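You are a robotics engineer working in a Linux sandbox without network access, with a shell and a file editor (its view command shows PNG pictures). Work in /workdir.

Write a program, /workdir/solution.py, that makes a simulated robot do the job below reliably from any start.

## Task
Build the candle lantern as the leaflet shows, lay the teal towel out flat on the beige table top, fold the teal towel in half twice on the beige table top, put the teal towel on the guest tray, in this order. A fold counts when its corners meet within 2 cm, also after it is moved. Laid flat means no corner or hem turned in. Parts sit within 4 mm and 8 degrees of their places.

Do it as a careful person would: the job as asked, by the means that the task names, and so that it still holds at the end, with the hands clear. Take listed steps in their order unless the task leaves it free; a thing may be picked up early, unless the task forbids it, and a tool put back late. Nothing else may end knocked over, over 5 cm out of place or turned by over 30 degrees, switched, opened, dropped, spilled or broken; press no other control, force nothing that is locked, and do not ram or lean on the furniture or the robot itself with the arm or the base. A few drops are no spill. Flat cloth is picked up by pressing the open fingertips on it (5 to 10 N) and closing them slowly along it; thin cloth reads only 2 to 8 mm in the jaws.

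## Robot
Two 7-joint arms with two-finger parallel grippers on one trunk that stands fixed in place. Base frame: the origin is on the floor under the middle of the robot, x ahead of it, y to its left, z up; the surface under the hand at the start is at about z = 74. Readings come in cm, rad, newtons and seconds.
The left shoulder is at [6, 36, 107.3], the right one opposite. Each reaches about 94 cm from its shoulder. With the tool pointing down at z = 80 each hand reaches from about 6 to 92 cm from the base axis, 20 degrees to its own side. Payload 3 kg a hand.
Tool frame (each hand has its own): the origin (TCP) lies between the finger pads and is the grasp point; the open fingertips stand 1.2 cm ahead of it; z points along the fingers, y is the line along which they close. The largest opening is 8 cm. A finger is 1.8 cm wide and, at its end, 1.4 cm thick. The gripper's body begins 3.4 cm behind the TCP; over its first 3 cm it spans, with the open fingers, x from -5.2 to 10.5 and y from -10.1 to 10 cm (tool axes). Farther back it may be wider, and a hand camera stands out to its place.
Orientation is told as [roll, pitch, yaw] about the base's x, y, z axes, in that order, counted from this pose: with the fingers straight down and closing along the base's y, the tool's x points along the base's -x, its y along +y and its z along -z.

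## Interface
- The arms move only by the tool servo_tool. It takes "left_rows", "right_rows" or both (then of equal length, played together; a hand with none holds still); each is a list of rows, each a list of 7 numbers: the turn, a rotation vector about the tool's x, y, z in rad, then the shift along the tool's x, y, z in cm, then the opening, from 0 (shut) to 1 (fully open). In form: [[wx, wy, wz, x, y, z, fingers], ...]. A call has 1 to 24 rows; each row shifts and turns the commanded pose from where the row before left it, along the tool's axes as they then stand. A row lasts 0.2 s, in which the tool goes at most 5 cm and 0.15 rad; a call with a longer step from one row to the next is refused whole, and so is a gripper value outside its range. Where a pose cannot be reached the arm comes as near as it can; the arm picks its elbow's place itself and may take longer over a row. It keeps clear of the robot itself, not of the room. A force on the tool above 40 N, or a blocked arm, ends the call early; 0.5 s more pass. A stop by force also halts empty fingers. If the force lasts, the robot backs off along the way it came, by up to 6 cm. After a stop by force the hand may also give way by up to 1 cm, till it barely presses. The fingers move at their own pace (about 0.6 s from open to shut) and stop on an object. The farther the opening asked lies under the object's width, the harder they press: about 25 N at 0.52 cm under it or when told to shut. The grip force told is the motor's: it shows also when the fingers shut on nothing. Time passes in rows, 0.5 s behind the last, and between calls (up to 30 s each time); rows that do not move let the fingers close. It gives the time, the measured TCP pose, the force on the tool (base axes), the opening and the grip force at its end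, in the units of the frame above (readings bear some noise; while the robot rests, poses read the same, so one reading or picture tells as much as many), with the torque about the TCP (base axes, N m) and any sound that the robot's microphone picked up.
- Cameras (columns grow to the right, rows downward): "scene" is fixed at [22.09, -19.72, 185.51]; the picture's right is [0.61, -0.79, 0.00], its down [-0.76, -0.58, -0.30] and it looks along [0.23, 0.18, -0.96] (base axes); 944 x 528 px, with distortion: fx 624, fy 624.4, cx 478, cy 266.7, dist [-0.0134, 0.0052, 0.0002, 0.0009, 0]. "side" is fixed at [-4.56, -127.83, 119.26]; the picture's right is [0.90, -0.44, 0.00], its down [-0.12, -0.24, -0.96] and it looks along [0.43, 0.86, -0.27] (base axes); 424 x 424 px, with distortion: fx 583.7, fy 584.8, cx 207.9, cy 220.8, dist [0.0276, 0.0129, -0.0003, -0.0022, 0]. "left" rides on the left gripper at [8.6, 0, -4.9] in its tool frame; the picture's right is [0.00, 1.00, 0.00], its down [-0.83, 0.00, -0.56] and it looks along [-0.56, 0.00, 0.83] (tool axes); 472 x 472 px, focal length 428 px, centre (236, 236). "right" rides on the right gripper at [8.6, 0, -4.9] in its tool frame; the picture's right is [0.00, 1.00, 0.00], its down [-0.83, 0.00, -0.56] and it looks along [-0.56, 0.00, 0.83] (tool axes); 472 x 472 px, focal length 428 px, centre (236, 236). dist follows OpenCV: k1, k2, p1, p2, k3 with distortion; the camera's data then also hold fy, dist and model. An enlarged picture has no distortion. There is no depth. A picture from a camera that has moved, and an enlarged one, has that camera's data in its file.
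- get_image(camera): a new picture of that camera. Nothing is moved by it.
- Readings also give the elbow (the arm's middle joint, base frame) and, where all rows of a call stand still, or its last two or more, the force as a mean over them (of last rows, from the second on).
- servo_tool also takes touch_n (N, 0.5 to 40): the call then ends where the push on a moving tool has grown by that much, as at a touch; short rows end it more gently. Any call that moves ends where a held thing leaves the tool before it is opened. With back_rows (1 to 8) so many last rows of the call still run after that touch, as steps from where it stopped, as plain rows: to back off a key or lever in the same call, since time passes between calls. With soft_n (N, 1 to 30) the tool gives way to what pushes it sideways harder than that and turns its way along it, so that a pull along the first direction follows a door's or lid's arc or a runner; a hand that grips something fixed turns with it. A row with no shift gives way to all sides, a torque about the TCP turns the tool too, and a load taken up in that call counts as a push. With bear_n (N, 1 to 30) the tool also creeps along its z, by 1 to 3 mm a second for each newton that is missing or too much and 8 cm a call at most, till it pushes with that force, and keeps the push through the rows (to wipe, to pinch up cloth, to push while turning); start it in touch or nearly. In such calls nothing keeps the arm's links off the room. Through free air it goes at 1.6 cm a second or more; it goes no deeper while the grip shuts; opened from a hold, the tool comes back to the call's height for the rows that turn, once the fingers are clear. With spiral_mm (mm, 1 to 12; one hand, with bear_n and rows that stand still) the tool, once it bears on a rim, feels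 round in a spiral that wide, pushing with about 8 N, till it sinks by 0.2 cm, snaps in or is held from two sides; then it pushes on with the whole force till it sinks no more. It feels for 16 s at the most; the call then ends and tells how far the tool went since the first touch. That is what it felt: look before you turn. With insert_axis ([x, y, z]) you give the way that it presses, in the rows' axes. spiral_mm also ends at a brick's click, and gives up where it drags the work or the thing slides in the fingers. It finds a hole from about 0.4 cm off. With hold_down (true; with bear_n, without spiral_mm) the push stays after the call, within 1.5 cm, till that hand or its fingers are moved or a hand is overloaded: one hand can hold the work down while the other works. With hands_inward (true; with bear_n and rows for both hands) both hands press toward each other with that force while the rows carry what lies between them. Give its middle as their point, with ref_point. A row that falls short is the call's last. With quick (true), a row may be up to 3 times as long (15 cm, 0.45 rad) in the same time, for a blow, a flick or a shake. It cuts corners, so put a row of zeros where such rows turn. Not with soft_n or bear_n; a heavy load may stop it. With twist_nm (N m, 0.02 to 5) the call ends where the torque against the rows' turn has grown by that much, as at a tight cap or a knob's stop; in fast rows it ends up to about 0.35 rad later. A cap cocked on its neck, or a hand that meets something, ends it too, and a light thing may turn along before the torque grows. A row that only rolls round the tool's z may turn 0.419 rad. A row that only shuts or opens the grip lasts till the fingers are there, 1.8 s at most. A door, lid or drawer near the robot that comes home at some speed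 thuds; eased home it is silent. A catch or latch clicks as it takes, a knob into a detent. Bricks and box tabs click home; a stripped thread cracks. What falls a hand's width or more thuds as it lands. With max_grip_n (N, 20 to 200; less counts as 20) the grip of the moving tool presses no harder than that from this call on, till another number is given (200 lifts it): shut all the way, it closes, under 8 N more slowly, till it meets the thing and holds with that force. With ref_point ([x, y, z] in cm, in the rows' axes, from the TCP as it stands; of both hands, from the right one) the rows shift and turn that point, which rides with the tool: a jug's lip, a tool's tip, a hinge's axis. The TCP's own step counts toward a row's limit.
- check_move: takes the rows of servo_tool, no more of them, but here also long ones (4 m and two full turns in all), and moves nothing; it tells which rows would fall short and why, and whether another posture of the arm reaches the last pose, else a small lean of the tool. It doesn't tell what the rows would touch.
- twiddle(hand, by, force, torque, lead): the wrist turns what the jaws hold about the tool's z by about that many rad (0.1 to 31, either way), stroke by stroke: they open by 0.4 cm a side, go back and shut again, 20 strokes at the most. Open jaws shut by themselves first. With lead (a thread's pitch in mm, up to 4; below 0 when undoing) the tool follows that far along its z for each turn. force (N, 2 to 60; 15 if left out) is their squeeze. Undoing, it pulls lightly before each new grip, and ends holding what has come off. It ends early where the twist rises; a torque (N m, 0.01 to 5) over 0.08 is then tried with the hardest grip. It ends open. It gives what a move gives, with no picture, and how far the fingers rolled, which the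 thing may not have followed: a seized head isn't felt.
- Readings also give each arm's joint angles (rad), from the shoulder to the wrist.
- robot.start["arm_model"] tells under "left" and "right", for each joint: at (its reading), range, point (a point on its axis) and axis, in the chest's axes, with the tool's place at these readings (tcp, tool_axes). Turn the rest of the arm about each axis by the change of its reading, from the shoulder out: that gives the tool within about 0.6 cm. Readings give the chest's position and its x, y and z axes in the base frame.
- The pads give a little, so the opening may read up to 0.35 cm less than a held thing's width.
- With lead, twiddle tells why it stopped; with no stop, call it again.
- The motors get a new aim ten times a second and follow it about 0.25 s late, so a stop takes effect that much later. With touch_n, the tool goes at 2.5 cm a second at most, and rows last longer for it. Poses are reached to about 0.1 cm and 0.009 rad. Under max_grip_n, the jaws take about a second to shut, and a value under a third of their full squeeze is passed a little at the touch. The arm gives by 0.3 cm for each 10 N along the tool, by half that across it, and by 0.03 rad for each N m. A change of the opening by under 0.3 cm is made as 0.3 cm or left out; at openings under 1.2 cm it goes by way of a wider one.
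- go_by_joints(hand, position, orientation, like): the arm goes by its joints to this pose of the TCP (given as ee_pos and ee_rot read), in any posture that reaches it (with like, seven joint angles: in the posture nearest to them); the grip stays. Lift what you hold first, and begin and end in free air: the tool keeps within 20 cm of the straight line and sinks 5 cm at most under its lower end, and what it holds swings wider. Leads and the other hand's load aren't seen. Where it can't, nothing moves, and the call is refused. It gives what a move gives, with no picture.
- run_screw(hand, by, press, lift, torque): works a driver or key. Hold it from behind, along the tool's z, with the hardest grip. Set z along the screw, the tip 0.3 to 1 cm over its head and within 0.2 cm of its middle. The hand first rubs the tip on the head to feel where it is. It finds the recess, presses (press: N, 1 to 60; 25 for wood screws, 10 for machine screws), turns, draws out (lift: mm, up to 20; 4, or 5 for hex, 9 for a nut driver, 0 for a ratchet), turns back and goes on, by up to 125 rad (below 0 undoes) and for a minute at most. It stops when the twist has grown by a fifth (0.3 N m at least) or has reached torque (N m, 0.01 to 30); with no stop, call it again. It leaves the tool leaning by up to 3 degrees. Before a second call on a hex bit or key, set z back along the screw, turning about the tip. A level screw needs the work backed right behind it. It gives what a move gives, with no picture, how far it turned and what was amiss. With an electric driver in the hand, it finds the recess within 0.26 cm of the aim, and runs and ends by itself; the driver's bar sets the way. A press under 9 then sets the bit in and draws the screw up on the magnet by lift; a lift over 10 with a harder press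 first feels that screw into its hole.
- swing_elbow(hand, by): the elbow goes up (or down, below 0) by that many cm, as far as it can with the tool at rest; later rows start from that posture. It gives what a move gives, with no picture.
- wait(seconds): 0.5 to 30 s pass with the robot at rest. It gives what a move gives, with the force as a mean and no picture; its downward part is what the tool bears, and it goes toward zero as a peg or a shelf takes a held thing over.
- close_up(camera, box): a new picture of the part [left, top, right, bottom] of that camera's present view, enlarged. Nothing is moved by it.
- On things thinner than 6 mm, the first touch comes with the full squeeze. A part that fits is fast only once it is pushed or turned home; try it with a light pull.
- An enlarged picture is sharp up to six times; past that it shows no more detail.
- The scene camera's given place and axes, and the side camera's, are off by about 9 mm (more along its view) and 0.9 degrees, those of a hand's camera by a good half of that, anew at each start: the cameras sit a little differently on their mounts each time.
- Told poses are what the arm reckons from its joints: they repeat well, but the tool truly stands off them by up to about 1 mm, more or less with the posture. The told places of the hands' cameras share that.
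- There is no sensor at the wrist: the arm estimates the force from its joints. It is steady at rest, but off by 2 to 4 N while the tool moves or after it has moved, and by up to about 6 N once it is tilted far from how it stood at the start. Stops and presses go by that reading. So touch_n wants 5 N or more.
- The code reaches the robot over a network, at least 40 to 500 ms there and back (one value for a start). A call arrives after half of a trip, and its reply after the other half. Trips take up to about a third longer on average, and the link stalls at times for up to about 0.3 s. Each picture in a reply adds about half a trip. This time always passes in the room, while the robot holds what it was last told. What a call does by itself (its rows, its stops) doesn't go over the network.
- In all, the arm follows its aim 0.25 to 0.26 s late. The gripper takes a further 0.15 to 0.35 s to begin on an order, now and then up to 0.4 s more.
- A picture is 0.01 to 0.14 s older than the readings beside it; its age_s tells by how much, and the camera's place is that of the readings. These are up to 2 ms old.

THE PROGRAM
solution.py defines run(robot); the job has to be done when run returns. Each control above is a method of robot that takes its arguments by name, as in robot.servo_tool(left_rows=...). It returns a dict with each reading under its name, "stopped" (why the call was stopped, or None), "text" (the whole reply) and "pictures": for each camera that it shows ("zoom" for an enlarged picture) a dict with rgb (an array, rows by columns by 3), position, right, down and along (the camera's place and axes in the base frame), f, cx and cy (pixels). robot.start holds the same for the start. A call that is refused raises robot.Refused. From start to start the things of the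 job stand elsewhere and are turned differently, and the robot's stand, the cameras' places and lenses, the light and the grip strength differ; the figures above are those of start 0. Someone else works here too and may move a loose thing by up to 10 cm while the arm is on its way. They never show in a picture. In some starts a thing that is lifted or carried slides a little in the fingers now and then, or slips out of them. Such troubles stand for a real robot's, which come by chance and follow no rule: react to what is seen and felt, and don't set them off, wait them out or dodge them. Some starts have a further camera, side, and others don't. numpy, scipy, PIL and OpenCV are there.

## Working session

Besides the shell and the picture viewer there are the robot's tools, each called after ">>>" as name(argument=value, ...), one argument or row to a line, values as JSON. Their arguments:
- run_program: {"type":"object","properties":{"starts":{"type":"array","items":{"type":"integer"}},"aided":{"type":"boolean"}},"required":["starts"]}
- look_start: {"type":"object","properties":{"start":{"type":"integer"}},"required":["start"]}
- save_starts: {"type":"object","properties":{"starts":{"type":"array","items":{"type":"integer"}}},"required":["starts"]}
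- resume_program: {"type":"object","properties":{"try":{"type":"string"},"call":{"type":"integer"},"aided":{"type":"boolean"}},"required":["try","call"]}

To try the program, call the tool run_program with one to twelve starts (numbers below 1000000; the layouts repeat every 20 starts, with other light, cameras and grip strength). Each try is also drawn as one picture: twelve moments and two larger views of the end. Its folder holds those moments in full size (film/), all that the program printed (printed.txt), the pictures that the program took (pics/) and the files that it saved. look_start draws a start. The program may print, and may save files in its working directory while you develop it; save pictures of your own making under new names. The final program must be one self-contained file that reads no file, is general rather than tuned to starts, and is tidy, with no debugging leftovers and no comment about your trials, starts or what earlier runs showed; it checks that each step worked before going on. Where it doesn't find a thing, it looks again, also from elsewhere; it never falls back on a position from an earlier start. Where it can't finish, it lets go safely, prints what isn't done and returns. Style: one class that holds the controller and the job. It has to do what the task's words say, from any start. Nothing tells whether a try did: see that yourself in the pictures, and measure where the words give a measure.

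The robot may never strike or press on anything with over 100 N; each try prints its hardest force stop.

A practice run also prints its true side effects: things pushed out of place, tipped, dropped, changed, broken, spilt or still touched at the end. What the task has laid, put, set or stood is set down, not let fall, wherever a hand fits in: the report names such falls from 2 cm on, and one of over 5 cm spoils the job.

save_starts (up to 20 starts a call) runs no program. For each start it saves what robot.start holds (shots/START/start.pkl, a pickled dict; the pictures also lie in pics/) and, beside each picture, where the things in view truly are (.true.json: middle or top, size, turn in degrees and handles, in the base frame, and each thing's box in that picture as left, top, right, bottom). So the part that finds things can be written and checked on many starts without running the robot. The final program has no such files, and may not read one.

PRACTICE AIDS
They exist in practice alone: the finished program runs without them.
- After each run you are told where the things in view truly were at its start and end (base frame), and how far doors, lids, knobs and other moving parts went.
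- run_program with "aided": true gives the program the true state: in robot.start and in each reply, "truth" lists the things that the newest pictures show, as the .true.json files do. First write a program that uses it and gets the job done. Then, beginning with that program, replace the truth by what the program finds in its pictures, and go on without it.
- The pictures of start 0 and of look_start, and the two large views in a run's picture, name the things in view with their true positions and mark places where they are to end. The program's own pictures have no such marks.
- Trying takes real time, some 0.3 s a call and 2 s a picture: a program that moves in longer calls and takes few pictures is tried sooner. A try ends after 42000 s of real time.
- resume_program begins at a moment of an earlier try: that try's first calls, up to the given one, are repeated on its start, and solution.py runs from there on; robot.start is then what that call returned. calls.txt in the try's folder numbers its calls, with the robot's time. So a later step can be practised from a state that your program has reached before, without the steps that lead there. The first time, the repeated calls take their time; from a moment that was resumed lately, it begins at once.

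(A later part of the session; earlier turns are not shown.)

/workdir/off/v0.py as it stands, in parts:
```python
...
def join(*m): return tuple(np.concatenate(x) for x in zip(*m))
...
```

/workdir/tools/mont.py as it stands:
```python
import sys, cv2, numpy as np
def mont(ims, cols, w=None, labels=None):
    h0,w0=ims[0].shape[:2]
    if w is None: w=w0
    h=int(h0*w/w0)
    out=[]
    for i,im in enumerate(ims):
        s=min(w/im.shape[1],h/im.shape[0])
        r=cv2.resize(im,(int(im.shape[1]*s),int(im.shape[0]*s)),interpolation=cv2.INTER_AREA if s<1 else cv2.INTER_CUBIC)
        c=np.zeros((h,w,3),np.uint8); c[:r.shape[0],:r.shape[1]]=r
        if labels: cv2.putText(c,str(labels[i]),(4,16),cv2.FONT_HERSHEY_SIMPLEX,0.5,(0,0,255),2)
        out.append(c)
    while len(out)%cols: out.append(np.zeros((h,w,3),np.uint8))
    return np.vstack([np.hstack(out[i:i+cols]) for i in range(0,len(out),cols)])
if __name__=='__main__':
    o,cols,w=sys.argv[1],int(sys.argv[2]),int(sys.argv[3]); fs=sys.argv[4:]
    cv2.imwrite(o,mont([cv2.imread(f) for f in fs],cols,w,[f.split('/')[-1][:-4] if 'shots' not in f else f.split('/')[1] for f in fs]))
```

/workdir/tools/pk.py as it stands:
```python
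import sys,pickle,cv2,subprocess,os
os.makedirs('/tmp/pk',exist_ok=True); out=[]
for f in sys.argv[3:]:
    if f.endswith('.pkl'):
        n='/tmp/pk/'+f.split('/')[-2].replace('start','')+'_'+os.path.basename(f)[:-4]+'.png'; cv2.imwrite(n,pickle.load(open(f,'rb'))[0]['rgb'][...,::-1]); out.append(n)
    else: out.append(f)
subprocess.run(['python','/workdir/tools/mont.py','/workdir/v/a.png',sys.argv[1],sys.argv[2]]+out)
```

View /workdir/v/a.png

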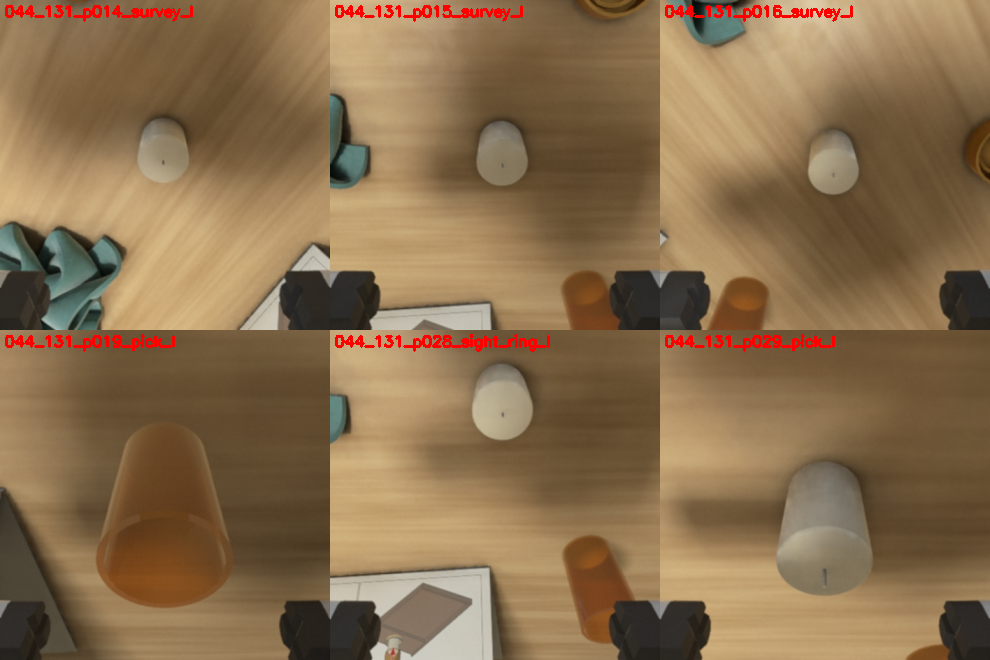

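```bash
cd /workdir && cat > tools/tg.py <<'EOF'
import sys,glob,json,numpy as np
np.set_printoptions(precision=1,suppress=True,floatmode='fixed',linewidth=220,sign=' ')
def D(L): L=np.array(L)[:,:2]; return max(np.linalg.norm(a-b) for a in L for b in L)
for run in sys.argv[1:]:
  for d in sorted(glob.glob(f'runs/{run}_start*')):
    for l in open(d+'/log.txt'):
        if not l.startswith('DATA'): continue
        r=json.loads(l[5:]); L=np.array(r['K'])[r['O']]; tag=r['tag']
        if tag=='flat': print(d[-3:],f"t{r['t']:.0f}",' '.join(f'{k}{r[k]}' for k in('psi','near','far','end','extra','roll') if k in r)); continue
        if tag=='half':
            u=(L[3]-L[0])[:2]; u/=np.linalg.norm(u); M=np.c_[u,[-u[1],u[0]]]; H=L
            print('    half n',(L[1]-L[0])[:2]@M,'f',(L[2]-L[3])[:2]@M,'z',L[:,2]); continue
        if 'u' in r: u=np.array(r['u']); M=np.c_[u,[-u[1],u[0]]]
        if tag=='tray': M=np.array([[0,1],[-1,0.]])
        f=lambda L:str(((np.array(L)[1:,:2]-np.array(L)[0,:2])@M).ravel())+f' z{np.array(L)[3,2]:.1f} D{D(L):.1f}'
        if tag=='packet': print('    pack',f(L),'top',r['top'])
        if tag=='meas': print(f"    meas v{r['v']}",f(L),'| outer',(np.array(r['outer'])-L[0,:2])@M,'top',(np.array(r['top4'])-L[0,:2])@M,'spread',r['spread'])
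        if tag=='tug': print('     tug',f"skim{r['skim']} sl{r['slant']} g{r['g']} lag{np.array(r['lag'])} lifted z",np.array(r['B'])[:,2],'L1 moved',(L[0]-r['A'][0])[:2]@M)
        if tag in('tray','done'): print('    '+tag,f(L),L[0],'top',r['top'])
EOF
python3 tools/tg.py 044
```

```text
120 t847 psi-0.13 near0.63 far-0.12 end5.13 extra0.46 roll0
    half n [-1.4 -1.9] f [-1.7  1.3] z [ 0.3  0.3  1.2  1.0]
    pack [-1.5 -1.8 -0.1  0.4  1.0 -0.3] z3.2 D2.9 top 3.9
    meas v185 [-1.5 -1.8 -0.1  0.4  1.0 -0.3] z3.2 D2.9 | outer [-1.5  0.5] top [ 0.8  0.1] spread 2.34
     tug skim2.02 sl0.08 g0.42 lag[ 2.3  0.5] lifted z [ 0.3  0.3  0.9  5.2] L1 moved [-0.4 -0.1]
    meas v186 [-1.5 -1.9 -0.2  0.5  0.3 -0.8] z2.8 D2.7 | outer [-1.5  0.6] top [ 0.2 -0.2] spread 1.88
     tug skim1.69 sl0 g0.45 lag[ 1.7  0.8] lifted z [ 0.3  0.3  0.9  5.4] L1 moved [-0.7  0.0]
123 t490 psi-0.11 near0.63 far-0.07 end4.79 extra0.63 roll-0.12
    half n [-1.2  0.7] f [-1.6  1.9] z [ 0.4  0.9  0.9  0.3]
    pack [-1.2  0.8 -1.2  1.1  2.3 -1.2] z2.0 D4.1 top 4.3
    meas v59 [-1.2  0.9 -1.1  1.2  2.2 -1.3] z2.0 D4.1 | outer [-1.1  1.3] top [ 2.1 -1.3] spread 4.09
128 t445 psi-0.12 near0.63 far-0.08 end5.14 extra0.46 roll-0.12
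    half n [-0.2  0.4] f [ 0.1  0.7] z [ 0.4  1.0  0.8  0.3]
    pack [-0.2  0.4 -0.4  0.2  1.7 -0.3] z3.4 D2.2 top 3.7
    meas v57 [-0.2  0.4 -0.4  0.2  1.7 -0.3] z3.4 D2.2 | outer [-0.7  0.5] top [ 1.5 -0.2] spread 2.25
     tug skim1.73 sl0.08 g0.53 lag[ 2.1  0.7] lifted z [ 0.3  0.9  1.9  8.1] L1 moved [-1.3 -0.2]
    meas v58 [-0.1  0.3 -0.5  0.1  1.1 -0.7] z2.4 D1.8 | outer [-0.5  0.5] top [ 1.1 -0.7] spread 2.04
     tug skim2.35 sl0.08 g0.37 lag[ 1.6  1.2] lifted z [ 0.3  0.9  2.0  4.5] L1 moved [ 0.2  0.4]
    meas v59 [-0.2  0.3 -0.5  0.0  1.5 -0.1] z3.6 D2.0 | outer [-0.6  0.5] top [ 1.2  0.3] spread 1.91
     tug skim1.73 sl0.08 g0.47 lag[ 1.9  0.2] lifted z [ 0.3  0.9  1.9  7.2] L1 moved [-0.8 -0.3]
    meas v60 [-0.2  0.3 -0.5  0.0  1.6  0.4] z3.6 D2.1 | outer [-0.6  0.9] top [ 1.4  0.8] spread 2.05
     tug skim1.94 sl0.08 g0.47 lag[ 2.0  0.1] lifted z [ 0.3  0.9  1.9  5.0] L1 moved [-0.6 -0.1]
    meas v61 [-0.2  0.3 -0.5  0.0  1.3 -0.1] z2.1 D1.8 | outer [-0.6  0.8] top [ 1.2  0.0] spread 1.97
     tug skim2.24 sl0 g0.43 lag[ 1.8  0.8] lifted z [ 0.3  0.9  1.9  5.4] L1 moved [-0.7 -0.1]
    meas v62 [-0.2  0.3 -0.6  0.0  1.1  0.8] z2.3 D1.9 | outer [-0.6  1.4] top [ 1.0  0.9] spread 1.66
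    tray [ 0.3  0.1  0.1  0.0  2.0  1.0] z2.9 D2.2 [ 50.0 -24.2   0.9] top 4.0
    meas v65 [ 0.3  0.1  0.1 -0.0  2.1  0.7] z2.9 D2.2 | outer [-0.1  0.6] top [ 2.0  0.3] spread 2.11
     tug skim2.28 sl0.08 g0.43 lag[ 2.1  0.2] lifted z [ 0.9  1.5  2.5  6.4] L1 moved [-0.8 -0.3]
    meas v66 [ 0.3  0.1  0.2 -0.0  1.8  0.1] z2.8 D1.8 | outer [ 0.1  0.7] top [ 2.0 -0.0] spread 2.07
     tug skim2.27 sl0 g0.43 lag[ 1.9  0.7] lifted z [ 0.9  1.5  2.5  6.1] L1 moved [-0.2  0.0]
    meas v67 [ 0.1 -0.0 -0.0 -0.1  1.8  0.5] z2.9 D1.9 | outer [-0.2  1.1] top [ 1.8  0.5] spread 2.06
129 t497 psi-0.12 near0.61 far-0.09 end4.9 extra0.67 roll0
    half n [-0.8 -0.4] f [-0.6  1.0] z [ 0.3  0.7  1.0  0.3]
    pack [-0.8 -0.4 -1.5  0.4  0.4 -0.6] z3.4 D2.1 top 4.0
    meas v63 [-0.8 -0.4 -1.5  0.4  0.4 -0.6] z3.4 D2.1 | outer [-1.6  0.3] top [ 0.6 -0.8] spread 2.42
     tug skim1.72 sl0.08 g0.44 lag[ 2.1  1.1] lifted z [ 0.3  0.6  1.8  4.9] L1 moved [-0.7  0.1]
    meas v64 [-0.8 -0.4 -1.5  0.4  0.3 -0.8] z2.3 D2.2 | outer [-1.6  0.3] top [-1.6  0.0] spread 0.3
    tray [-0.9 -0.4 -1.8  0.1  0.0  0.0] z2.9 D1.8 [ 62.3 -36.9   0.9] top 4.7
    meas v67 [-0.9 -0.4 -1.8  0.1  0.0  0.0] z2.9 D1.8 | outer [-1.8  0.1] top [-0.0 -0.2] spread 1.78
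     tug skim1.95 sl0.08 g0.42 lag[ 1.8  0.3] lifted z [ 0.9  1.1  2.4  5.8] L1 moved [-0.8 -0.2]
    meas v68 [-0.9 -0.5 -1.8 -0.1 -0.1 -0.4] z2.9 D1.8 | outer [-1.7  0.1] top [ 0.2 -0.8] spread 2.08
     tug skim2.23 sl0.08 g0.43 lag[ 1.9  0.8] lifted z [ 0.9  1.2  2.5  6.1] L1 moved [-0.5  0.0]
    meas v69 [-1.0 -0.5 -1.8 -0.1 -0.1  0.1] z3.1 D1.8 | outer [-1.7  0.5] top [ 0.3 -0.2] spread 2.15
     tug skim1.83 sl0 g0.44 lag[ 2.0  0.7] lifted z [ 0.9  1.2  2.4  5.9] L1 moved [-0.4  0.0]
131 t530 psi-0.12 near0.63 far-0.07 end5.1 extra0.52 roll0
    half n [-4.2 -0.8] f [-4.4  5.4] z [ 0.3  0.6  0.3  0.3]
133 t547 psi-0.13 near0.55 far-0.1 end4.76 extra0.37 roll0
    half n [-0.3  0.3] f [-0.3  1.0] z [ 0.3  0.9  1.3  0.3]
    pack [-0.2  0.4 -1.0  0.3  0.9 -0.8] z2.8 D2.2 top 3.6
    meas v75 [-0.2  0.4 -1.0  0.3  0.9 -0.8] z2.8 D2.2 | outer [-0.9  0.3] top [ 0.9 -1.0] spread 2.19
     tug skim2.07 sl0 g0.32 lag[ 1.8  1.2] lifted z [ 0.3  0.9  2.0  5.9] L1 moved [ 1.6  0.1]
    meas v76 [-0.3  0.4 -1.0  0.3  0.5 -0.1] z2.4 D1.6 | outer [-0.9  0.2] top [ 0.5 -0.3] spread 1.44
     tug skim2.26 sl0.08 g0.0 lag[ 1.4  0.5] lifted z [ 0.3  0.9  1.6  2.3] L1 moved [-0.8 -0.2]
    meas v77 [-0.3  0.4 -1.0  0.3  0.6 -0.0] z2.3 D1.6 | outer [-0.9  0.2] top [ 0.6 -0.2] spread 1.5
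    tray [-0.2  0.2 -0.9  0.0  0.7 -0.1] z2.8 D1.6 [ 71.6 -25.8   0.9] top 4.4
    meas v80 [-0.2  0.2 -0.9  0.1  0.7 -0.2] z2.8 D1.6 | outer [-0.6  0.2] top [ 1.0 -0.0] spread 1.57
     tug skim2.02 sl0.08 g0.0 lag[ 1.6  0.2] lifted z [ 0.9  1.5  2.2  2.8] L1 moved [-0.7 -0.3]
    meas v81 [-0.3  0.2 -0.8  0.1  0.8 -0.1] z2.8 D1.6 | outer [-0.5  0.4] top [ 1.2 -0.3] spread 1.88
     tug skim2.16 sl0 g0.23 lag[ 1.8  0.7] lifted z [ 0.9  1.5  2.3  4.9] L1 moved [ 1.7  0.4]
    meas v82 [-0.2  0.2 -0.8  0.1  0.2 -0.4] z2.7 D1.1 | outer [-0.5  0.3] top [ 0.5 -0.3] spread 1.17
    done [-0.2  0.2 -0.8  0.1  0.2 -0.4] z2.7 D1.1 [ 71.8 -26.8   0.9] top 3.9
134 t534 psi-0.12 near0.57 far-0.09 end4.74 extra0.32 roll0
    half n [-2.7 -4.2] f [-3.3  0.8] z [ 0.3  0.3  0.9  0.3]
138 t342 psi-0.14 near0.63 far-0.06 end5.13 extra0.7 roll-0.12
    half n [-0.7 -0.7] f [-0.7  0.9] z [ 0.3  0.9  0.9  0.3]
    pack [-0.6 -0.6 -1.7 -0.3  0.5 -0.6] z3.1 D2.2 top 3.3
    meas v55 [-0.6 -0.6 -1.7 -0.2  0.5 -0.6] z3.1 D2.2 | outer [-1.8 -0.1] top [ 0.4 -0.7] spread 2.25
     tug skim1.91 sl0.08 g0.4 lag[ 2.1  0.7] lifted z [ 0.3  0.4  1.6  7.2] L1 moved [ 0.0  0.0]
    meas v56 [-0.6 -0.6 -1.7 -0.2  0.2 -0.5] z3.3 D1.9 | outer [-1.7 -0.0] top [-0.0 -0.3] spread 1.73
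     tug skim1.69 sl0.08 g0.4 lag[ 1.7  0.3] lifted z [ 0.3  0.4  1.6  7.4] L1 moved [-0.1  0.1]
    meas v57 [-0.6 -0.6 -1.7 -0.2 -0.1 -0.6] z3.3 D1.7 | outer [-1.7  0.1] top [-0.3 -0.5] spread 1.5
    tray [-0.7 -0.7 -1.6 -0.5  0.4 -0.5] z4.0 D2.0 [ 66.4 -41.4   0.9] top 4.9
    meas v60 [-0.7 -0.6 -1.6 -0.4  0.4 -0.5] z4.0 D2.0 | outer [-1.5 -0.2] top [ 0.4 -0.5] spread 1.88
     tug skim1.77 sl0 g0.36 lag[ 1.9  0.3] lifted z [ 0.9  1.0  2.3  8.1] L1 moved [-0.2  0.0]
    meas v61 [-0.6 -0.6 -1.5 -0.5 -0.2 -0.9] z3.8 D1.6 | outer [-1.3 -0.3] top [-0.2 -1.0] spread 1.45
     tug skim2.25 sl0 g0.36 lag[ 1.1  0.7] lifted z [ 0.9  1.0  2.4  7.9] L1 moved [ 0.0  0.1]
    meas v62 [-0.6 -0.6 -1.5 -0.5 -0.0 -0.5] z3.5 D1.6 | outer [-1.3 -0.3] top [ 0.3 -0.9] spread 1.73
    done [-0.6 -0.6 -1.5 -0.5 -0.0 -0.5] z3.5 D1.6 [ 66.5 -41.2   0.9] top 4.0
```

```bash
cd /workdir && python3 tools/pk.py 4 330 runs/044_start128/p05[678]*.pkl runs/044_start128/p062*.pkl runs/044_start129/p06[234]*.pkl runs/044_start129/p067*.pkl runs/044_start138/p05[457]*.pkl runs/044_start123/p059*.pkl
```

```text
(no output)
```

View /workdir/v/a.png

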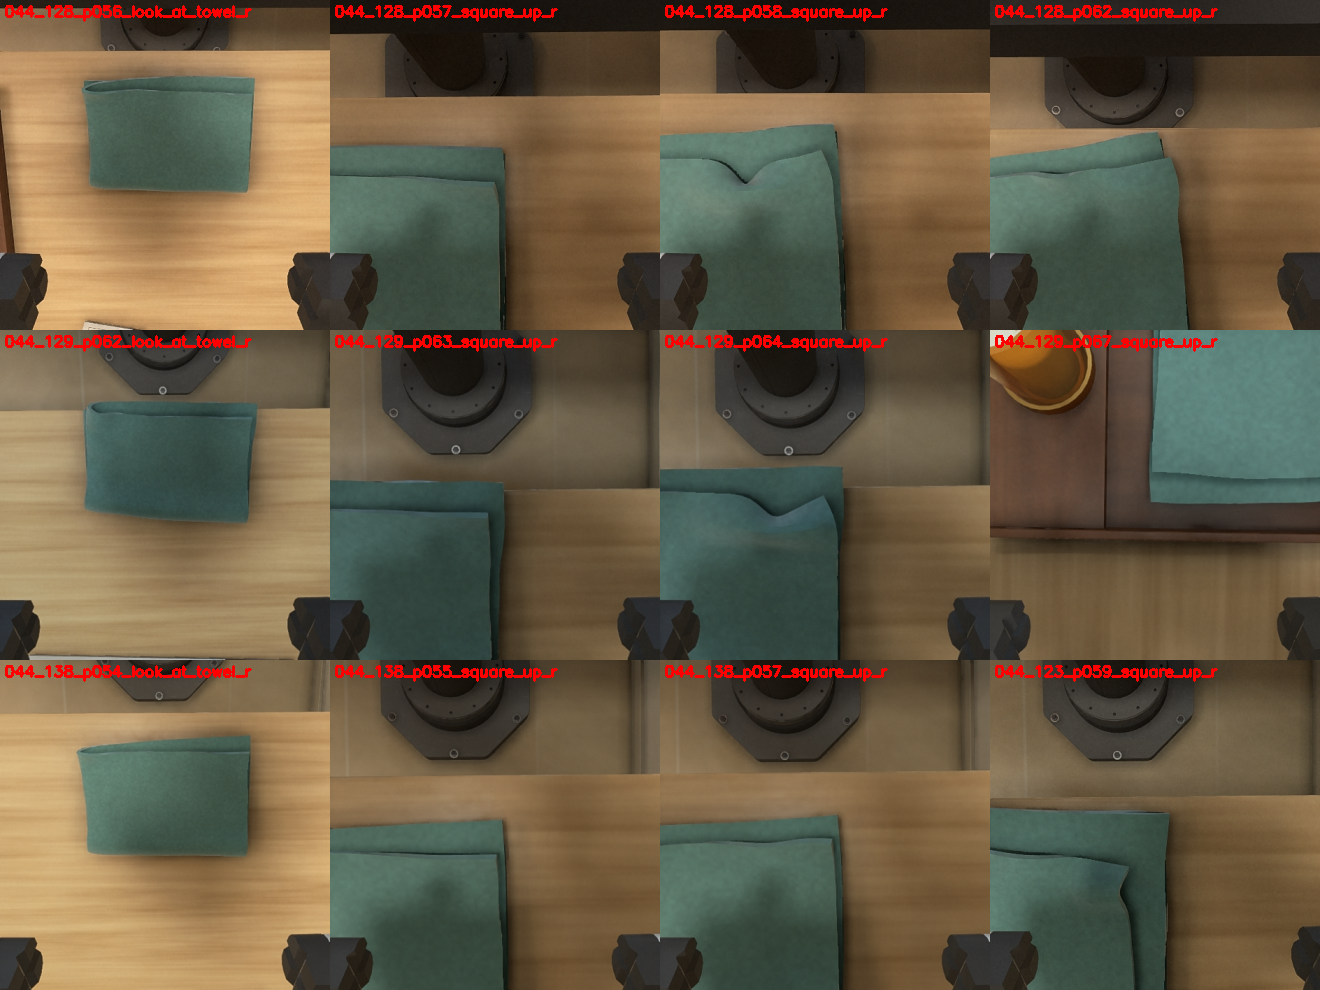

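```bash
cd /workdir && cat > tools/tg43.py <<'EOF'
import sys,glob,json,numpy as np
np.set_printoptions(precision=1,suppress=True,floatmode='fixed',linewidth=220,sign=' ')
def D(L): L=np.array(L)[:,:2]; return max(np.linalg.norm(a-b) for a in L for b in L)
for run in sys.argv[1:]:
  for d in sorted(glob.glob(f'runs/{run}_start*')):
    for l in open(d+'/log.txt'):
        if not l.startswith('DATA'): continue
        r=json.loads(l[5:]); L=np.array(r['K'])[r['O']]; tag=r['tag']
        if tag=='flat': print(d[-3:],f"t{r['t']:.0f}",' '.join(f'{k}{r[k]}' for k in('psi','near','far','end','extra') if k in r),end=''); continue
        if tag=='half':
            u=(L[3]-L[0])[:2]; u/=np.linalg.norm(u); M=np.c_[u,[-u[1],u[0]]]; H=L
            print('    half n',(L[1]-L[0])[:2]@M,'f',(L[2]-L[3])[:2]@M,'z',L[:,2]); continue
        f=lambda L,M=M:str(((np.array(L)[1:,:2]-np.array(L)[0,:2])@M).ravel())+f' z{np.array(L)[3,2]:.1f} D{D(L):.1f}'
        if tag=='packet': print('    pack',f(L))
        if tag=='tug': print('     tug',f(L),f"| dr{r['drop']} b{r['bear']} m{r['m']} i{r['inset']} h{r['h']} d{np.array(r['d'])} g{r['g']} L1{(L[0]-r['A'][0])[:2]@M}")
        if tag=='tray': print('    tray',f(L,np.array([[0,1],[-1,0.]])))
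EOF
python3 tools/tg43.py 043; sed -n 18,60p dev/b3.py | cut -c1-260
```

```text
102 t367 psi-0.15 near0.59 far-0.09 end5.67 extra0.33    half n [-0.7  0.5] f [-0.5  1.1] z [ 0.3  1.3  0.8  0.3]
    pack [-0.7  0.5 -0.7  0.5  1.6 -0.1] z3.3 D2.4
     tug [-0.4  0.2  1.0 -0.3  4.2  0.3] z5.6 D4.6 | dr0.1 b10 m3.3 i2.5 h1.8 d[-2.4  0.6] g0.8 L1[-2.8  0.1]
     tug [ 1.3 -0.3  2.3 -0.6  2.8 -0.3] z6.6 D2.8 | dr0.5 b7 m3.3 i2.5 h3.0 d[-3.4 -0.3] g0.96 L1[-2.6 -0.1]
     tug [-0.4 -0.1 -1.3 -0.5 -0.6 -0.3] z3.5 D1.4 | dr0 b7 m3.8 i2.5 h1.8 d[-3.6  0.0] g0.92 L1[-1.9 -1.0]
    tray [-0.8 -0.4 -1.3  0.5  0.6  0.4] z2.6 D1.9
103 t428 psi-0.13 near0.66 far-0.07 end5.25 extra1.04    half n [-0.6  0.6] f [-0.6  0.7] z [ 0.7  1.6  1.0  0.3]
    pack [-0.5  0.6 -0.9 -0.0  0.8 -0.7] z2.4 D1.8
     tug [-0.7  0.4 -0.1  0.4  1.6  0.3] z2.9 D2.3 | dr-0.3 b7 m3.8 i2.5 h3.0 d[-1.1  1.0] g0.68 L1[-1.2  0.3]
     tug [-0.9  0.6 -0.1  1.0  1.6  0.6] z3.2 D2.5 | dr-0.15 b7 m3.3 i3.5 h1.8 d[-2.4 -0.1] g0.83 L1[-2.5 -0.7]
     tug [-1.5  0.4 -1.6  1.0 -0.8  0.8] z1.5 D1.9 | dr-0.3 b7 m3.3 i3.5 h1.8 d[-1.9 -0.1] g0.83 L1[-0.4 -0.2]
     tug [-1.0  0.2 -1.2  1.0 -0.2 -0.0] z0.6 D1.6 | dr0 b7 m3.8 i2.5 h3.0 d[ 0.9 -0.4] g0.44 L1[ 0.2  0.3]
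    tray [-0.4  0.5 -0.2  1.6  1.9  0.7] z2.8 D2.3
103 t841 psi-0.18 near0.7 far-0.15 end5.74 extra1.09    half n [-0.2  0.6] f [-0.4  1.2] z [ 0.3  1.5  1.1  0.3]
    pack [-0.3  0.6 -0.5 -0.0  1.8 -0.9] z3.1 D2.6
     tug [-0.4  0.6  1.4  0.7  4.2 -0.2] z5.6 D4.7 | dr0.1 b7 m3.3 i2.5 h1.8 d[-2.1  1.1] g0.78 L1[-2.7  0.1]
     tug [ 2.2  0.6 -2.5  0.8 -1.4  0.3] z3.9 D4.7 | dr0.5 b7 m3.3 i3.5 h1.8 d[-3.9  0.8] g1.12 L1[-1.0 -0.1]
     tug [-0.2  0.4 -4.1  0.9 -2.4  0.2] z1.8 D4.2 | dr0.1 b7 m3.3 i3.5 h1.8 d[ 1.5  0.2] g0.47 L1[ 1.4  0.0]
     tug [ 0.1  0.4 -3.0  0.8 -0.9  0.2] z1.7 D3.1 | dr0 b10 m3.3 i3.5 h1.8 d[ 2.5  0.2] g0.31 L1[-0.2  0.8]
104 t506 psi-0.13 near0.64 far-0.08 end5.83 extra0.49    half n [-1.0  0.2] f [-0.7  0.8] z [ 0.3  0.7  0.8  0.3]
    pack [-0.9  0.2  8.4  0.9  9.5 -0.7] z6.7 D10.4
105 t579 psi-0.16 near0.66 far-0.15 end5.42 extra0.53    half n [-0.7 -0.0] f [ 1.1  3.0] z [ 0.3  1.0  1.2  0.2]
    pack [-0.6  0.1 -0.9  0.9  1.9 -0.4] z3.8 D3.1
     tug [-0.3  0.1  0.9  0.6  2.1  0.3] z4.3 D2.4 | dr-0.15 b7 m3.3 i3.5 h1.8 d[-2.2  0.8] g0.83 L1[-2.1 -0.1]
     tug [-0.4 -0.0  0.5  0.7  1.8  0.5] z4.6 D2.2 | dr-0.15 b10 m3.8 i2.5 h1.8 d[-2.4 -0.1] g0.8 L1[-1.0 -0.0]
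     tug [-0.5 -0.0 -1.3  0.6 -0.2  0.1] z4.5 D1.5 | dr-0.3 b10 m3.3 i2.5 h3.0 d[-2.6 -0.3] g0.83 L1[-0.5 -0.0]
    tray [-0.2  0.0 -1.6  1.7  0.3  1.2] z3.2 D2.3
105 t1096 psi-0.19 near0.69 far-0.02 end5.6 extra0.91    half n [-1.1 -0.2] f [-1.3  0.7] z [ 0.3  1.5  0.8  0.3]
    pack [-1.1 -0.1  0.5  0.7  2.9 -0.9] z3.0 D4.1
     tug [-0.6 -0.8  0.5  0.3  2.7 -0.8] z4.4 D3.3 | dr0.5 b7 m3.8 i3.5 h1.8 d[-2.5  1.4] g1.09 L1[-1.0  1.6]
106 t356 psi-0.16 near0.65 far-0.12 end5.89 extra0.62    half n [-0.7  0.4] f [ 0.7  2.7] z [ 0.3  1.4  1.4  0.2]
    pack [-0.9  0.3 -0.9  0.3  1.6 -0.5] z3.6 D2.7
     tug [-0.5  0.2 -0.5  0.3  0.6  0.1] z3.9 D1.1 | dr-0.3 b7 m3.8 i3.5 h3.0 d[-2.4  1.0] g0.83 L1[-0.7  0.2]
     tug [-0.6  0.1  0.1 -0.4  1.1  0.4] z4.2 D1.7 | dr0.1 b10 m3.8 i2.5 h1.8 d[-0.9  0.0] g0.8 L1[-0.7 -0.0]
     tug [-0.6 -0.0 -0.4 -0.6  0.5  0.2] z4.3 D1.2 | dr-0.3 b7 m3.3 i2.5 h1.8 d[-1.4 -0.6] g0.74 L1[-0.8 -0.4]
    tray [-0.3  0.2 -0.8  1.4  1.0  1.1] z3.1 D1.8
106 t777 psi-0.19 near0.58 far-0.16 end6.04 extra0.91    half n [-4.3 -4.3] f [-4.7  2.1] z [ 1.1  0.0  0.6  0.4]
107 t446 psi-0.17 near0.59 far-0.16 end6.07 extra0.64    half n [-0.5  0.7] f [-0.5  1.7] z [ 0.3  1.3  1.3  0.3]
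    pack [-0.4  0.7 -0.2  0.4  2.4 -1.3] z2.9 D3.4
     tug [-0.5  0.5 -0.1  0.3  1.5 -0.1] z3.1 D2.1 | dr0 b7 m3.3 i2.5 h1.8 d[-2.6  1.8] g0.3 L1[-1.8  0.6]
     tug [-0.4  0.4  1.9  0.3  2.2 -0.4] z4.6 D2.7 | dr0 b10 m3.3 i2.5 h1.8 d[-1.8  0.4] g0.55 L1[-2.1  0.1]
     tug [-0.5  0.4 -0.3 -0.3  1.0 -0.0] z3.7 D1.6 | dr0.1 b7 m3.3 i3.5 h3.0 d[-3.0  0.8] g0.69 L1[-2.3  0.5]
    tray [-0.2  0.7  0.2  1.0  1.7  0.8] z3.0 D1.9
107 t874 psi-0.18 near0.68 far-0.13 end5.05 extra0.64    half n [-0.5  0.3] f [-0.7  1.2] z [ 0.4  0.8  0.9  0.3]
    pack [-0.6  0.2 -0.8  0.8  0.9 -0.5] z2.4 D2.1
     tug [-0.7  0.2 -0.9  0.7  0.1  0.4] z2.2 D1.1 | dr-0.15 b10 m3.3 i2.5 h3.0 d[-1.6  1.2] g0.31 L1[ 0.1  0.0]
     tug [-0.8  0.3  0.8 -0.5  0.8  0.0] z4.7 D1.8 | dr0.1 b7 m3.8 i2.5 h1.8 d[-0.8 -0.5] g0.72 L1[-0.6 -0.3]
110 t537 psi-0.12 near0.58 far-0.07 end5.11 extra0.44    half n [-0.3  0.8] f [-0.2  1.4] z [ 0.3  1.3  0.9  0.4]
    pack [-0.3  0.9 -0.8  0.6  0.9 -0.7] z2.8 D2.1
     tug [-0.3  0.7 -0.9  0.7  0.5  0.7] z3.1 D1.4 | dr-0.3 b10 m3.3 i2.5 h3.0 d[-1.1  1.3] g0.32 L1[-0.3 -0.1]
     tug [-0.3  0.7 -0.6  0.6  0.1  0.3] z2.9 D0.8 | dr-0.15 b7 m3.8 i2.5 h3.0 d[-0.8 -0.3] g0.4 L1[-0.4  0.1]
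    tray [-0.2  0.6 -0.2  0.7  1.5  0.7] z3.1 D1.7
113 t553 psi-0.18 near0.7 far-0.12 end5.34 extra0.89    half n [-2.0 -0.4] f [-2.3  2.2] z [ 0.4  1.0  0.7  0.3]
    pack [-2.1 -0.2  0.7  1.6  0.9 -0.8] z2.5 D3.4
     tug [-2.0 -0.3  0.4  2.3  0.3  0.5] z2.4 D3.5 | dr0 b10 m3.3 i2.5 h3.0 d[-1.5  1.8] g0.51 L1[ 0.1  0.5]
     tug [-2.2 -0.4  0.7  2.7  0.5  1.1] z2.1 D4.2 | dr-0.15 b7 m3.3 i3.5 h1.8 d[-1.0  0.4] g0.68 L1[-0.5 -0.0]
     tug [-2.1 -0.6 -0.7  1.8 -0.7  0.2] z2.5 D2.7 | dr-0.15 b7 m3.3 i3.5 h3.0 d[-1.3 -0.7] g0.61 L1[-0.6 -0.1]
     tug [-2.0 -0.6 -0.8  1.6 -0.2  0.3] z3.0 D2.5 | dr-0.15 b10 m3.8 i3.5 h1.8 d[ 0.8  0.3] g0.65 L1[ 0.4  0.3]
114 t380 psi-0.14 near0.7 far-0.11 end5.44 extra0.94    half n [-0.3 -0.2] f [-0.5  0.9] z [ 0.3  1.5  0.9  0.3]
    pack [-0.4 -0.2 -0.6 -0.6  1.6 -0.9] z3.1 D2.2
     tug [-0.5 -0.2  0.9 -1.1  3.4 -0.5] z5.3 D3.9 | dr0.1 b7 m3.3 i3.5 h1.8 d[-2.4  0.8] g0.7 L1[-2.8 -0.1]
     tug [ 2.1 -0.5  0.8 -1.1  2.0 -1.0] z5.6 D2.2 | dr0.5 b10 m3.3 i2.5 h3.0 d[-2.6  0.1] g1.01 L1[-1.8  0.4]
     tug [ 1.0 -0.7 -0.9 -1.2 -1.1 -1.4] z2.6 D2.2 | dr0.1 b10 m3.8 i3.5 h3.0 d[-2.8  0.6] g0.89 L1[-1.3  0.6]
     tug [-0.2 -0.4 -2.9 -0.7 -0.7 -0.2] z2.6 D3.0 | dr-0.15 b10 m3.3 i2.5 h1.8 d[ 1.5  1.4] g0.44 L1[ 1.5  0.5]
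114 t768 psi-0.13 near0.7 far-0.17 end5.14 extra0.5    half n [-0.5  0.2] f [-0.7  1.2] z [ 0.3  1.9  0.9  0.3]
    pack [-0.6  0.3 -1.1 -0.4  0.6 -1.3] z2.9 D2.0
     tug [-0.7  0.3 -1.1 -0.4  0.4  0.0] z2.7 D1.6 | dr-0.3 b7 m3.8 i3.5 h3.0 d[-0.8  1.4] g0.46 L1[-0.6  0.2]
     tug [-0.8 -0.0 -0.8 -0.6  0.2 -0.4] z2.8 D1.1 | dr0 b10 m3.3 i2.5 h1.8 d[-1.2 -0.1] g0.34 L1[-1.4  0.3]
    tray [-0.4 -0.1 -0.6 -0.7  0.5 -0.2] z3.3 D1.2
115 t645 psi-0.17 near0.71 far-0.01 end5.37 extra0.65    half n [-2.4 -0.7] f [-2.3  2.4] z [ 0.3  0.9  0.3  0.7]
    pack [-2.1 -0.5  0.4  1.5  1.0 -1.4] z2.1 D3.2
     tug [-2.2 -0.4  0.2  3.4  0.1  0.8] z2.1 D4.5 | dr0.1 b7 m3.3 i3.5 h3.0 d[-1.5  2.4] g0.61 L1[ 0.4  0.2]
     tug [-2.2 -0.5 -0.3  3.2 -0.1  0.9] z2.8 D4.1 | dr0.1 b7 m3.3 i2.5 h3.0 d[-0.4 -0.0] g0.7 L1[-0.4 -0.0]
     tug [-2.2 -0.5 -1.1  2.1 -0.7 -0.5] z2.0 D2.8 | dr0 b7 m3.8 i3.5 h3.0 d[-0.2 -0.8] g1.18 L1[ 0.4  0.1]
     tug [-2.2 -0.4 -0.3  2.2  0.6  0.4] z3.9 D3.2 | dr-0.15 b7 m3.8 i2.5 h1.8 d[ 0.9  1.6] g1.25 L1[ 0.6  0.8]
119 t747 psi-0.14 near0.66 far-0.05 end5.82 extra0.62    half n [-2.2 -2.9] f [-0.8  2.6] z [ 0.3  1.3  0.9  0.3]
    pack [-2.1 -2.7  1.7  1.1  1.7  0.3] z3.5 D5.3
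     tug [-2.0 -2.7 -0.2 -0.5  0.7 -0.2] z4.7 D3.7 | dr0.1 b10 m3.8 i2.5 h3.0 d[-2.4 -1.1] g0.77 L1[-0.2 -0.3]
     tug [-1.9 -2.6 -0.4 -0.8 -0.8 -0.8] z3.7 D3.2 | dr0.1 b10 m3.3 i2.5 h3.0 d[-1.0 -0.4] g0.76 L1[ 0.0  0.0]
     tug [-1.8 -3.0 -0.7 -0.9 -0.4 -0.6] z3.1 D3.5 | dr-0.3 b7 m3.3 i2.5 h3.0 d[ 0.9  0.4] g0.5 L1[-0.4  0.1]
     tug [-1.6 -2.7 -0.9 -0.5 -0.4 -0.2] z3.5 D3.1 | dr0 b10 m3.3 i3.5 h3.0 d[ 0.5  0.1] g0.56 L1[ 0.3 -0.3]
    for p in(.58,.45,.3):
        pose=j.viewpoint(above(xy,1),h,p,0)
        if j.strain('right',*pose[:2])<.5: return _shot(j,'right',pose)
def _low(j,xy):
    for y in(-1.57,-1.8,-2.05,-2.3):
        pose=j.viewpoint(above(xy,1),12.5,-.42,y)
        if j.strain('left',*pose[:2])<.1 and j.room(*pose[:2])>2:
            j.travel({'right':(above((48,-22),24),attitude())}); _shot(j,'left',pose); j.park('left'); return
def _views(j,low=True):
    c=_L(j)[:,:2].mean(0)
    try:
        _top(j,c+(2,-2))
        if low: _low(j,c+(1.5,0))
    except RuntimeError as e: print('VIEW FAILED',e); j.park('left')
def _tug(j,u,first):
    R=_R; w=across(u); L=_L(j); q=(L[:,:2]-L[0,:2])@np.c_[u,w]; both=q[2,0]-q[1,0]>1.4 and q[3,0]>2.2
    P=dict(drop=.5 if both else R.choice([-.3,-.15,0,.1]),bear=R.choice([7,10]),m=R.choice([3.3,3.8]),inset=R.choice([2.5,3.5]),h=R.choice([1.8,3.]),over=R.choice([.2,.7]))
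    TUNE.drop,TUNE.bear=P['drop'],P['bear']
    d=vec(-.1 if not both else 1.,np.clip(q[:3,1].mean(),-.5,.8))-q[3]; d+=P['over']*unit(d); s=d[0]*u+d[1]*w
    spot=L[3,:2]+P['m']*u-P['inset']*w; axes=attitude(heading(u)+math.pi/2); op=P['m']+(.7 if not both else 2.4); A=L
    j.travel({'right':(above(spot-op/2*u,12),axes,op)})
    miss=j.pinch({'right':(spot,axes)},op,1,4.2,-u,3,(0,0,P['h'])); g=j.gap('right'); B=_L(j); p=j.at('right').copy()-(0,0,P['h']); C=B
    if not miss:
        j.move({'right':[(p+(*(.6*s),P['h']),),(p+(*s,.7),)]},.9); C=_L(j)
    j.release(['right'],op+.6,u); E=_L(j); j.rise(['right'],6,2)
    _rec(j,'tug',**P,both=bool(both),d=d.round(2).tolist(),u=u.round(3).tolist(),g=g,z=round(p[2]-75.2,2),A=A.round(2).tolist(),B=B.round(2).tolist(),C=C.round(2).tolist(),E=E.round(2).tolist())
def _round(j):
    _draw(_R); towel=j.flatten(); K=_K(j); o=np.argsort(K[:,1]); b=sorted(o[:2],key=lambda i:K[i,0]); t=sorted(o[2:],key=lambda i:K[i,0]); _O[:]=[b[0],t[0],t[1],b[1]]
    _rec(j,'flat',**{k:round(v,2) for k,v in vars(TUNE).items()})
    try: half=j.first_fold(towel)
    finally: _rec(j,'half')
    H=_L(j); u=unit((H[3]-H[0])[:2]); _top(j,H[1,:2]+(2,-2))
    try: p=j.second_fold(half)
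    finally: _rec(j,'packet')
    _views(j)
    for i in range(4):
        if _D(j)>6.5 or (i>1 and _D(j)<1.7): break
        _tug(j,u,i==0); _views(j,i==0)
    _rec(j,'packet2')
    if _D(j)<2.3:
        p=j.look_at_towel(_L(j)[:,:2].mean(0)+(7,-11),42)
        try: j.put_on_tray(p)
        finally: _rec(j,'tray')
```

```bash
cd /workdir && cat tools/f1.py | cut -c1-250; cat tools/f2.py | cut -c1-250; python3 tools/f1.py 041 2>&1 | cut -c1-170 | head -50; ls runs | sed 's/_start.*//' | sort | uniq -c | tail -8
```

```text
import sys,re,glob,json,numpy as np
np.set_printoptions(precision=1,suppress=True,floatmode='fixed',linewidth=200)
def vs(s): return [np.array(v.split(),float) for v in re.findall(r'\[([-\d. ]+)\]',s)]
for run in sys.argv[1:]:
 for d in sorted(glob.glob(f'runs/{run}_start*')):
    L=open(d+'/log.txt').read().split('\n')
    for i,l in enumerate(L):
        if not l.startswith('DATA'): continue
        r=json.loads(l[5:]); K=np.array(r['K'])
        if r['tag']=='flat':
            o=np.argsort(K[:,1]); b=sorted(o[:2],key=lambda i:K[i,0]); t=sorted(o[2:],key=lambda i:K[i,0]); O=[b[0],t[0],t[1],b[1]]; P=r; i0=i; F=K[O]
        if r['tag']=='half':
            blk=L[i0:i]; pin=[x for x in blk if ' pinch ' in x]; rel=[x for x in blk if ' release ' in x]
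            if not rel: continue
            H=K[O]; T=vs(pin[0].split('|')[1])[::2]; g=re.findall(r' g(\S+)',pin[0]); T2=vs(rel[0].split('|')[1])[::2]
            # offsets of the pinch from the true midline, and from the long hems
            mn,mf=(F[0]+F[1])[:2]/2,(F[2]+F[3])[:2]/2; u=(mf-mn)/np.linalg.norm(mf-mn); w=np.array([-u[1],u[0]])
            print(d[5:8],d[-2:],f"v{r.get('v')} ps{P['psi']:.2f} n{P['near']:.2f} f{P['far']:.2f} | n{(H[1]-H[0])[:2]} f{(H[2]-H[3])[:2]} | off R{(T[1][:2]-mn)@w:.1f} L{(T[0][:2]-mn)@w:.1f} in R{(T[1][:2]-mn)@u:.1f} L{(mf-T[0][:2])@u:.1f} g{g} dx{T2[
import sys,re,glob,json,numpy as np
np.set_printoptions(precision=1,suppress=True,floatmode='fixed',linewidth=200)
def vs(s): return [np.array(v.split(),float) for v in re.findall(r'\[([-\d. ]+)\]',s)]
for run in sys.argv[1:]:
 for d in sorted(glob.glob(f'runs/{run}_start*')):
    L=open(d+'/log.txt').read().split('\n')
    for i,l in enumerate(L):
        if not l.startswith('DATA'): continue
        r=json.loads(l[5:]); K=np.array(r['K'])
        if r['tag']=='flat':
            o=np.argsort(K[:,1]); b=sorted(o[:2],key=lambda i:K[i,0]); t=sorted(o[2:],key=lambda i:K[i,0]); O=[b[0],t[0],t[1],b[1]]; P=r
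        if r['tag']=='half': i0=i; H=K[O]
        if r['tag']=='packet':
            blk=L[i0:i]; pin=[x for x in blk if ' pinch ' in x]; rel=[x for x in blk if ' release ' in x]; to=[x for x in blk if ' turn_out ' in x]
            if not to: continue
            print(d[-2:],'v',r.get('v'),{k:P[k] for k in('margin','end','apex','gape') if k in P}, 'half L1..4',*[h[:2] for h in H])
            for nm,x in(('pinch',pin[0]),('rel',rel[0]),('out',to[0])):
                a,b=x.split('|'); C=np.array(vs(a)[-4:])[O]; T=vs(b)[::2]; g=re.findall(r' g(\S+)',b)
                if nm!='out': h=T[0]*[1,1,0]
                print(f'   {nm:6s} L{T[0]} R{T[1]} g{g} L3-h{C[2]-h} L4-h{C[3]-h}  dL1{(C[0]-H[0])[:2]} dL2{(C[1]-H[1])[:2]}', f'before: L3{(H[2]-h)[:2]} L4{(H[3]-h)[:2]}' if nm=='pinch' else f'L1-h{(C[0]-h)[:2]}')
041 60 v48 ps-0.08 n0.54 f0.29 | n[-1.2  0.8] f[-1.4  2.5] | off R0.2 L0.2 in R3.6 L2.2 g['0.4', '0.42'] dx9.0 | botN[-2.1 19.4] topN[-3.3 20.2] botF[ 4.4 17.2] topF[ 3.0
041 60 v62 ps-0.20 n0.47 f0.68 | n[-1.3  0.0] f[-1.5  0.8] | off R0.5 L0.3 in R3.4 L2.4 g['0.55', '0.43'] dx7.5 | botN[-2.1 20.4] topN[-3.4 20.4] botF[ 4.6 19.1] topF[ 3.
041 61 v75 ps-0.09 n0.46 f0.56 | n[-1.1  0.5] f[-1.3  3.0] | off R0.1 L0.2 in R3.0 L3.0 g['0.45', '0.46'] dx1.2 | botN[-1.2 20.1] topN[-2.3 20.6] botF[ 5.0 16.8] topF[ 3.
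041 62 v64 ps-0.14 n0.63 f0.33 | n[-1.5  0.3] f[-1.6  1.4] | off R0.1 L0.1 in R3.6 L2.3 g['0.47', '0.6'] dx2.1 | botN[-2.0 20.0] topN[-3.5 20.3] botF[ 4.6 18.5] topF[ 3.0
041 62 v84 ps-0.12 n0.64 f0.26 | n[-0.9  0.2] f[-0.5  1.6] | off R0.3 L0.5 in R3.6 L2.1 g['0.42', '0.45'] dx1.7 | botN[-2.2 20.2] topN[-3.1 20.4] botF[ 4.0 18.2] topF[ 3.
041 65 v48 ps-0.09 n0.55 f0.65 | n[-1.1  1.2] f[1.8 5.2] | off R0.2 L0.3 in R3.6 L2.2 g['0.45', '0.59'] dx0.2 | botN[-1.8 19.8] topN[-2.9 21.0] botF[ 1.9 14.3] topF[ 3.7 
041 65 v67 ps-0.19 n0.54 f0.63 | n[-2.4 -1.4] f[-2.3  2.6] | off R0.7 L0.3 in R3.6 L1.9 g['0.63', '0.63'] dx-0.8 | botN[-1.8 20.3] topN[-4.2 18.9] botF[ 4.4 17.5] topF[ 2
041 67 v48 ps-0.17 n0.55 f0.59 | n[-0.6  0.9] f[-0.4  2.6] | off R0.7 L0.2 in R2.9 L2.1 g['0.43', '0.65'] dx4.4 | botN[-2.0 19.9] topN[-2.6 20.8] botF[ 4.2 17.2] topF[ 3.
041 67 v66 ps-0.14 n0.51 f0.22 | n[-0.6  0.5] f[-0.8  1.4] | off R0.2 L0.2 in R3.5 L2.4 g['0.49', '0.61'] dx3.9 | botN[-2.5 19.7] topN[-3.1 20.2] botF[ 4.3 18.5] topF[ 3.
041 68 v53 ps-0.17 n0.45 f0.37 | n[-1.1  0.6] f[-1.2  2.0] | off R0.5 L0.1 in R3.4 L2.3 g['0.44', '0.62'] dx2.5 | botN[-2.3 19.8] topN[-3.4 20.4] botF[ 4.3 17.6] topF[ 3.
041 68 v66 ps-0.19 n0.51 f0.36 | n[-2.3  0.0] f[-1.8  2.1] | off R-0.0 L0.1 in R3.4 L2.1 g['0.62', '0.62'] dx2.8 | botN[-1.8 19.8] topN[-4.1 19.8] botF[ 4.4 17.7] topF[ 2
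041 70 v59 ps-0.16 n0.46 f0.31 | n[-2.0  0.0] f[-2.1  2.5] | off R0.1 L0.3 in R3.6 L2.3 g['0.46', '0.46'] dx2.3 | botN[-1.2 20.3] topN[-3.2 20.3] botF[ 5.3 17.4] topF[ 3.
041 73 v73 ps-0.14 n0.49 f0.26 | n[-1.5  1.3] f[-1.8  2.2] | off R0.3 L0.4 in R3.4 L2.7 g['0.46', '0.46'] dx0.2 | botN[-1.1 19.4] topN[-2.6 20.7] botF[ 5.3 17.1] topF[ 3.
041 74 v54 ps-0.09 n0.46 f0.61 | n[-2.9 -2.5] f[-2.7  4.5] | off R0.9 L0.6 in R3.1 L2.5 g['0.4', '0.4'] dx0.9 | botN[-1.0 20.6] topN[-3.9 18.1] botF[ 5.3 15.7] topF[ 2.6 
041 75 v74 ps-0.18 n0.53 f0.66 | n[-2.4  0.2] f[-2.4  3.4] | off R0.0 L0.3 in R3.4 L2.3 g['0.45', '0.45'] dx-0.1 | botN[-0.7 20.2] topN[-3.1 20.4] botF[ 5.6 16.4] topF[ 3
041 78 v46 ps-0.12 n0.57 f0.62 | n[-1.4  0.1] f[-1.6  2.3] | off R0.5 L0.4 in R3.5 L2.6 g['0.46', '0.46'] dx0.4 | botN[-1.5 20.3] topN[-2.9 20.4] botF[ 5.1 17.2] topF[ 3.
041 78 v67 ps-0.18 n0.61 f0.55 | n[-1.4  0.4] f[-1.3  2.5] | off R0.4 L0.3 in R3.3 L2.8 g['0.49', '0.61'] dx0.4 | botN[-1.2 20.1] topN[-2.6 20.5] botF[ 5.2 17.3] topF[ 3.
      1 037
      1 038
      1 039
     12 040
     12 041
     12 042
     12 043
     12 044
```

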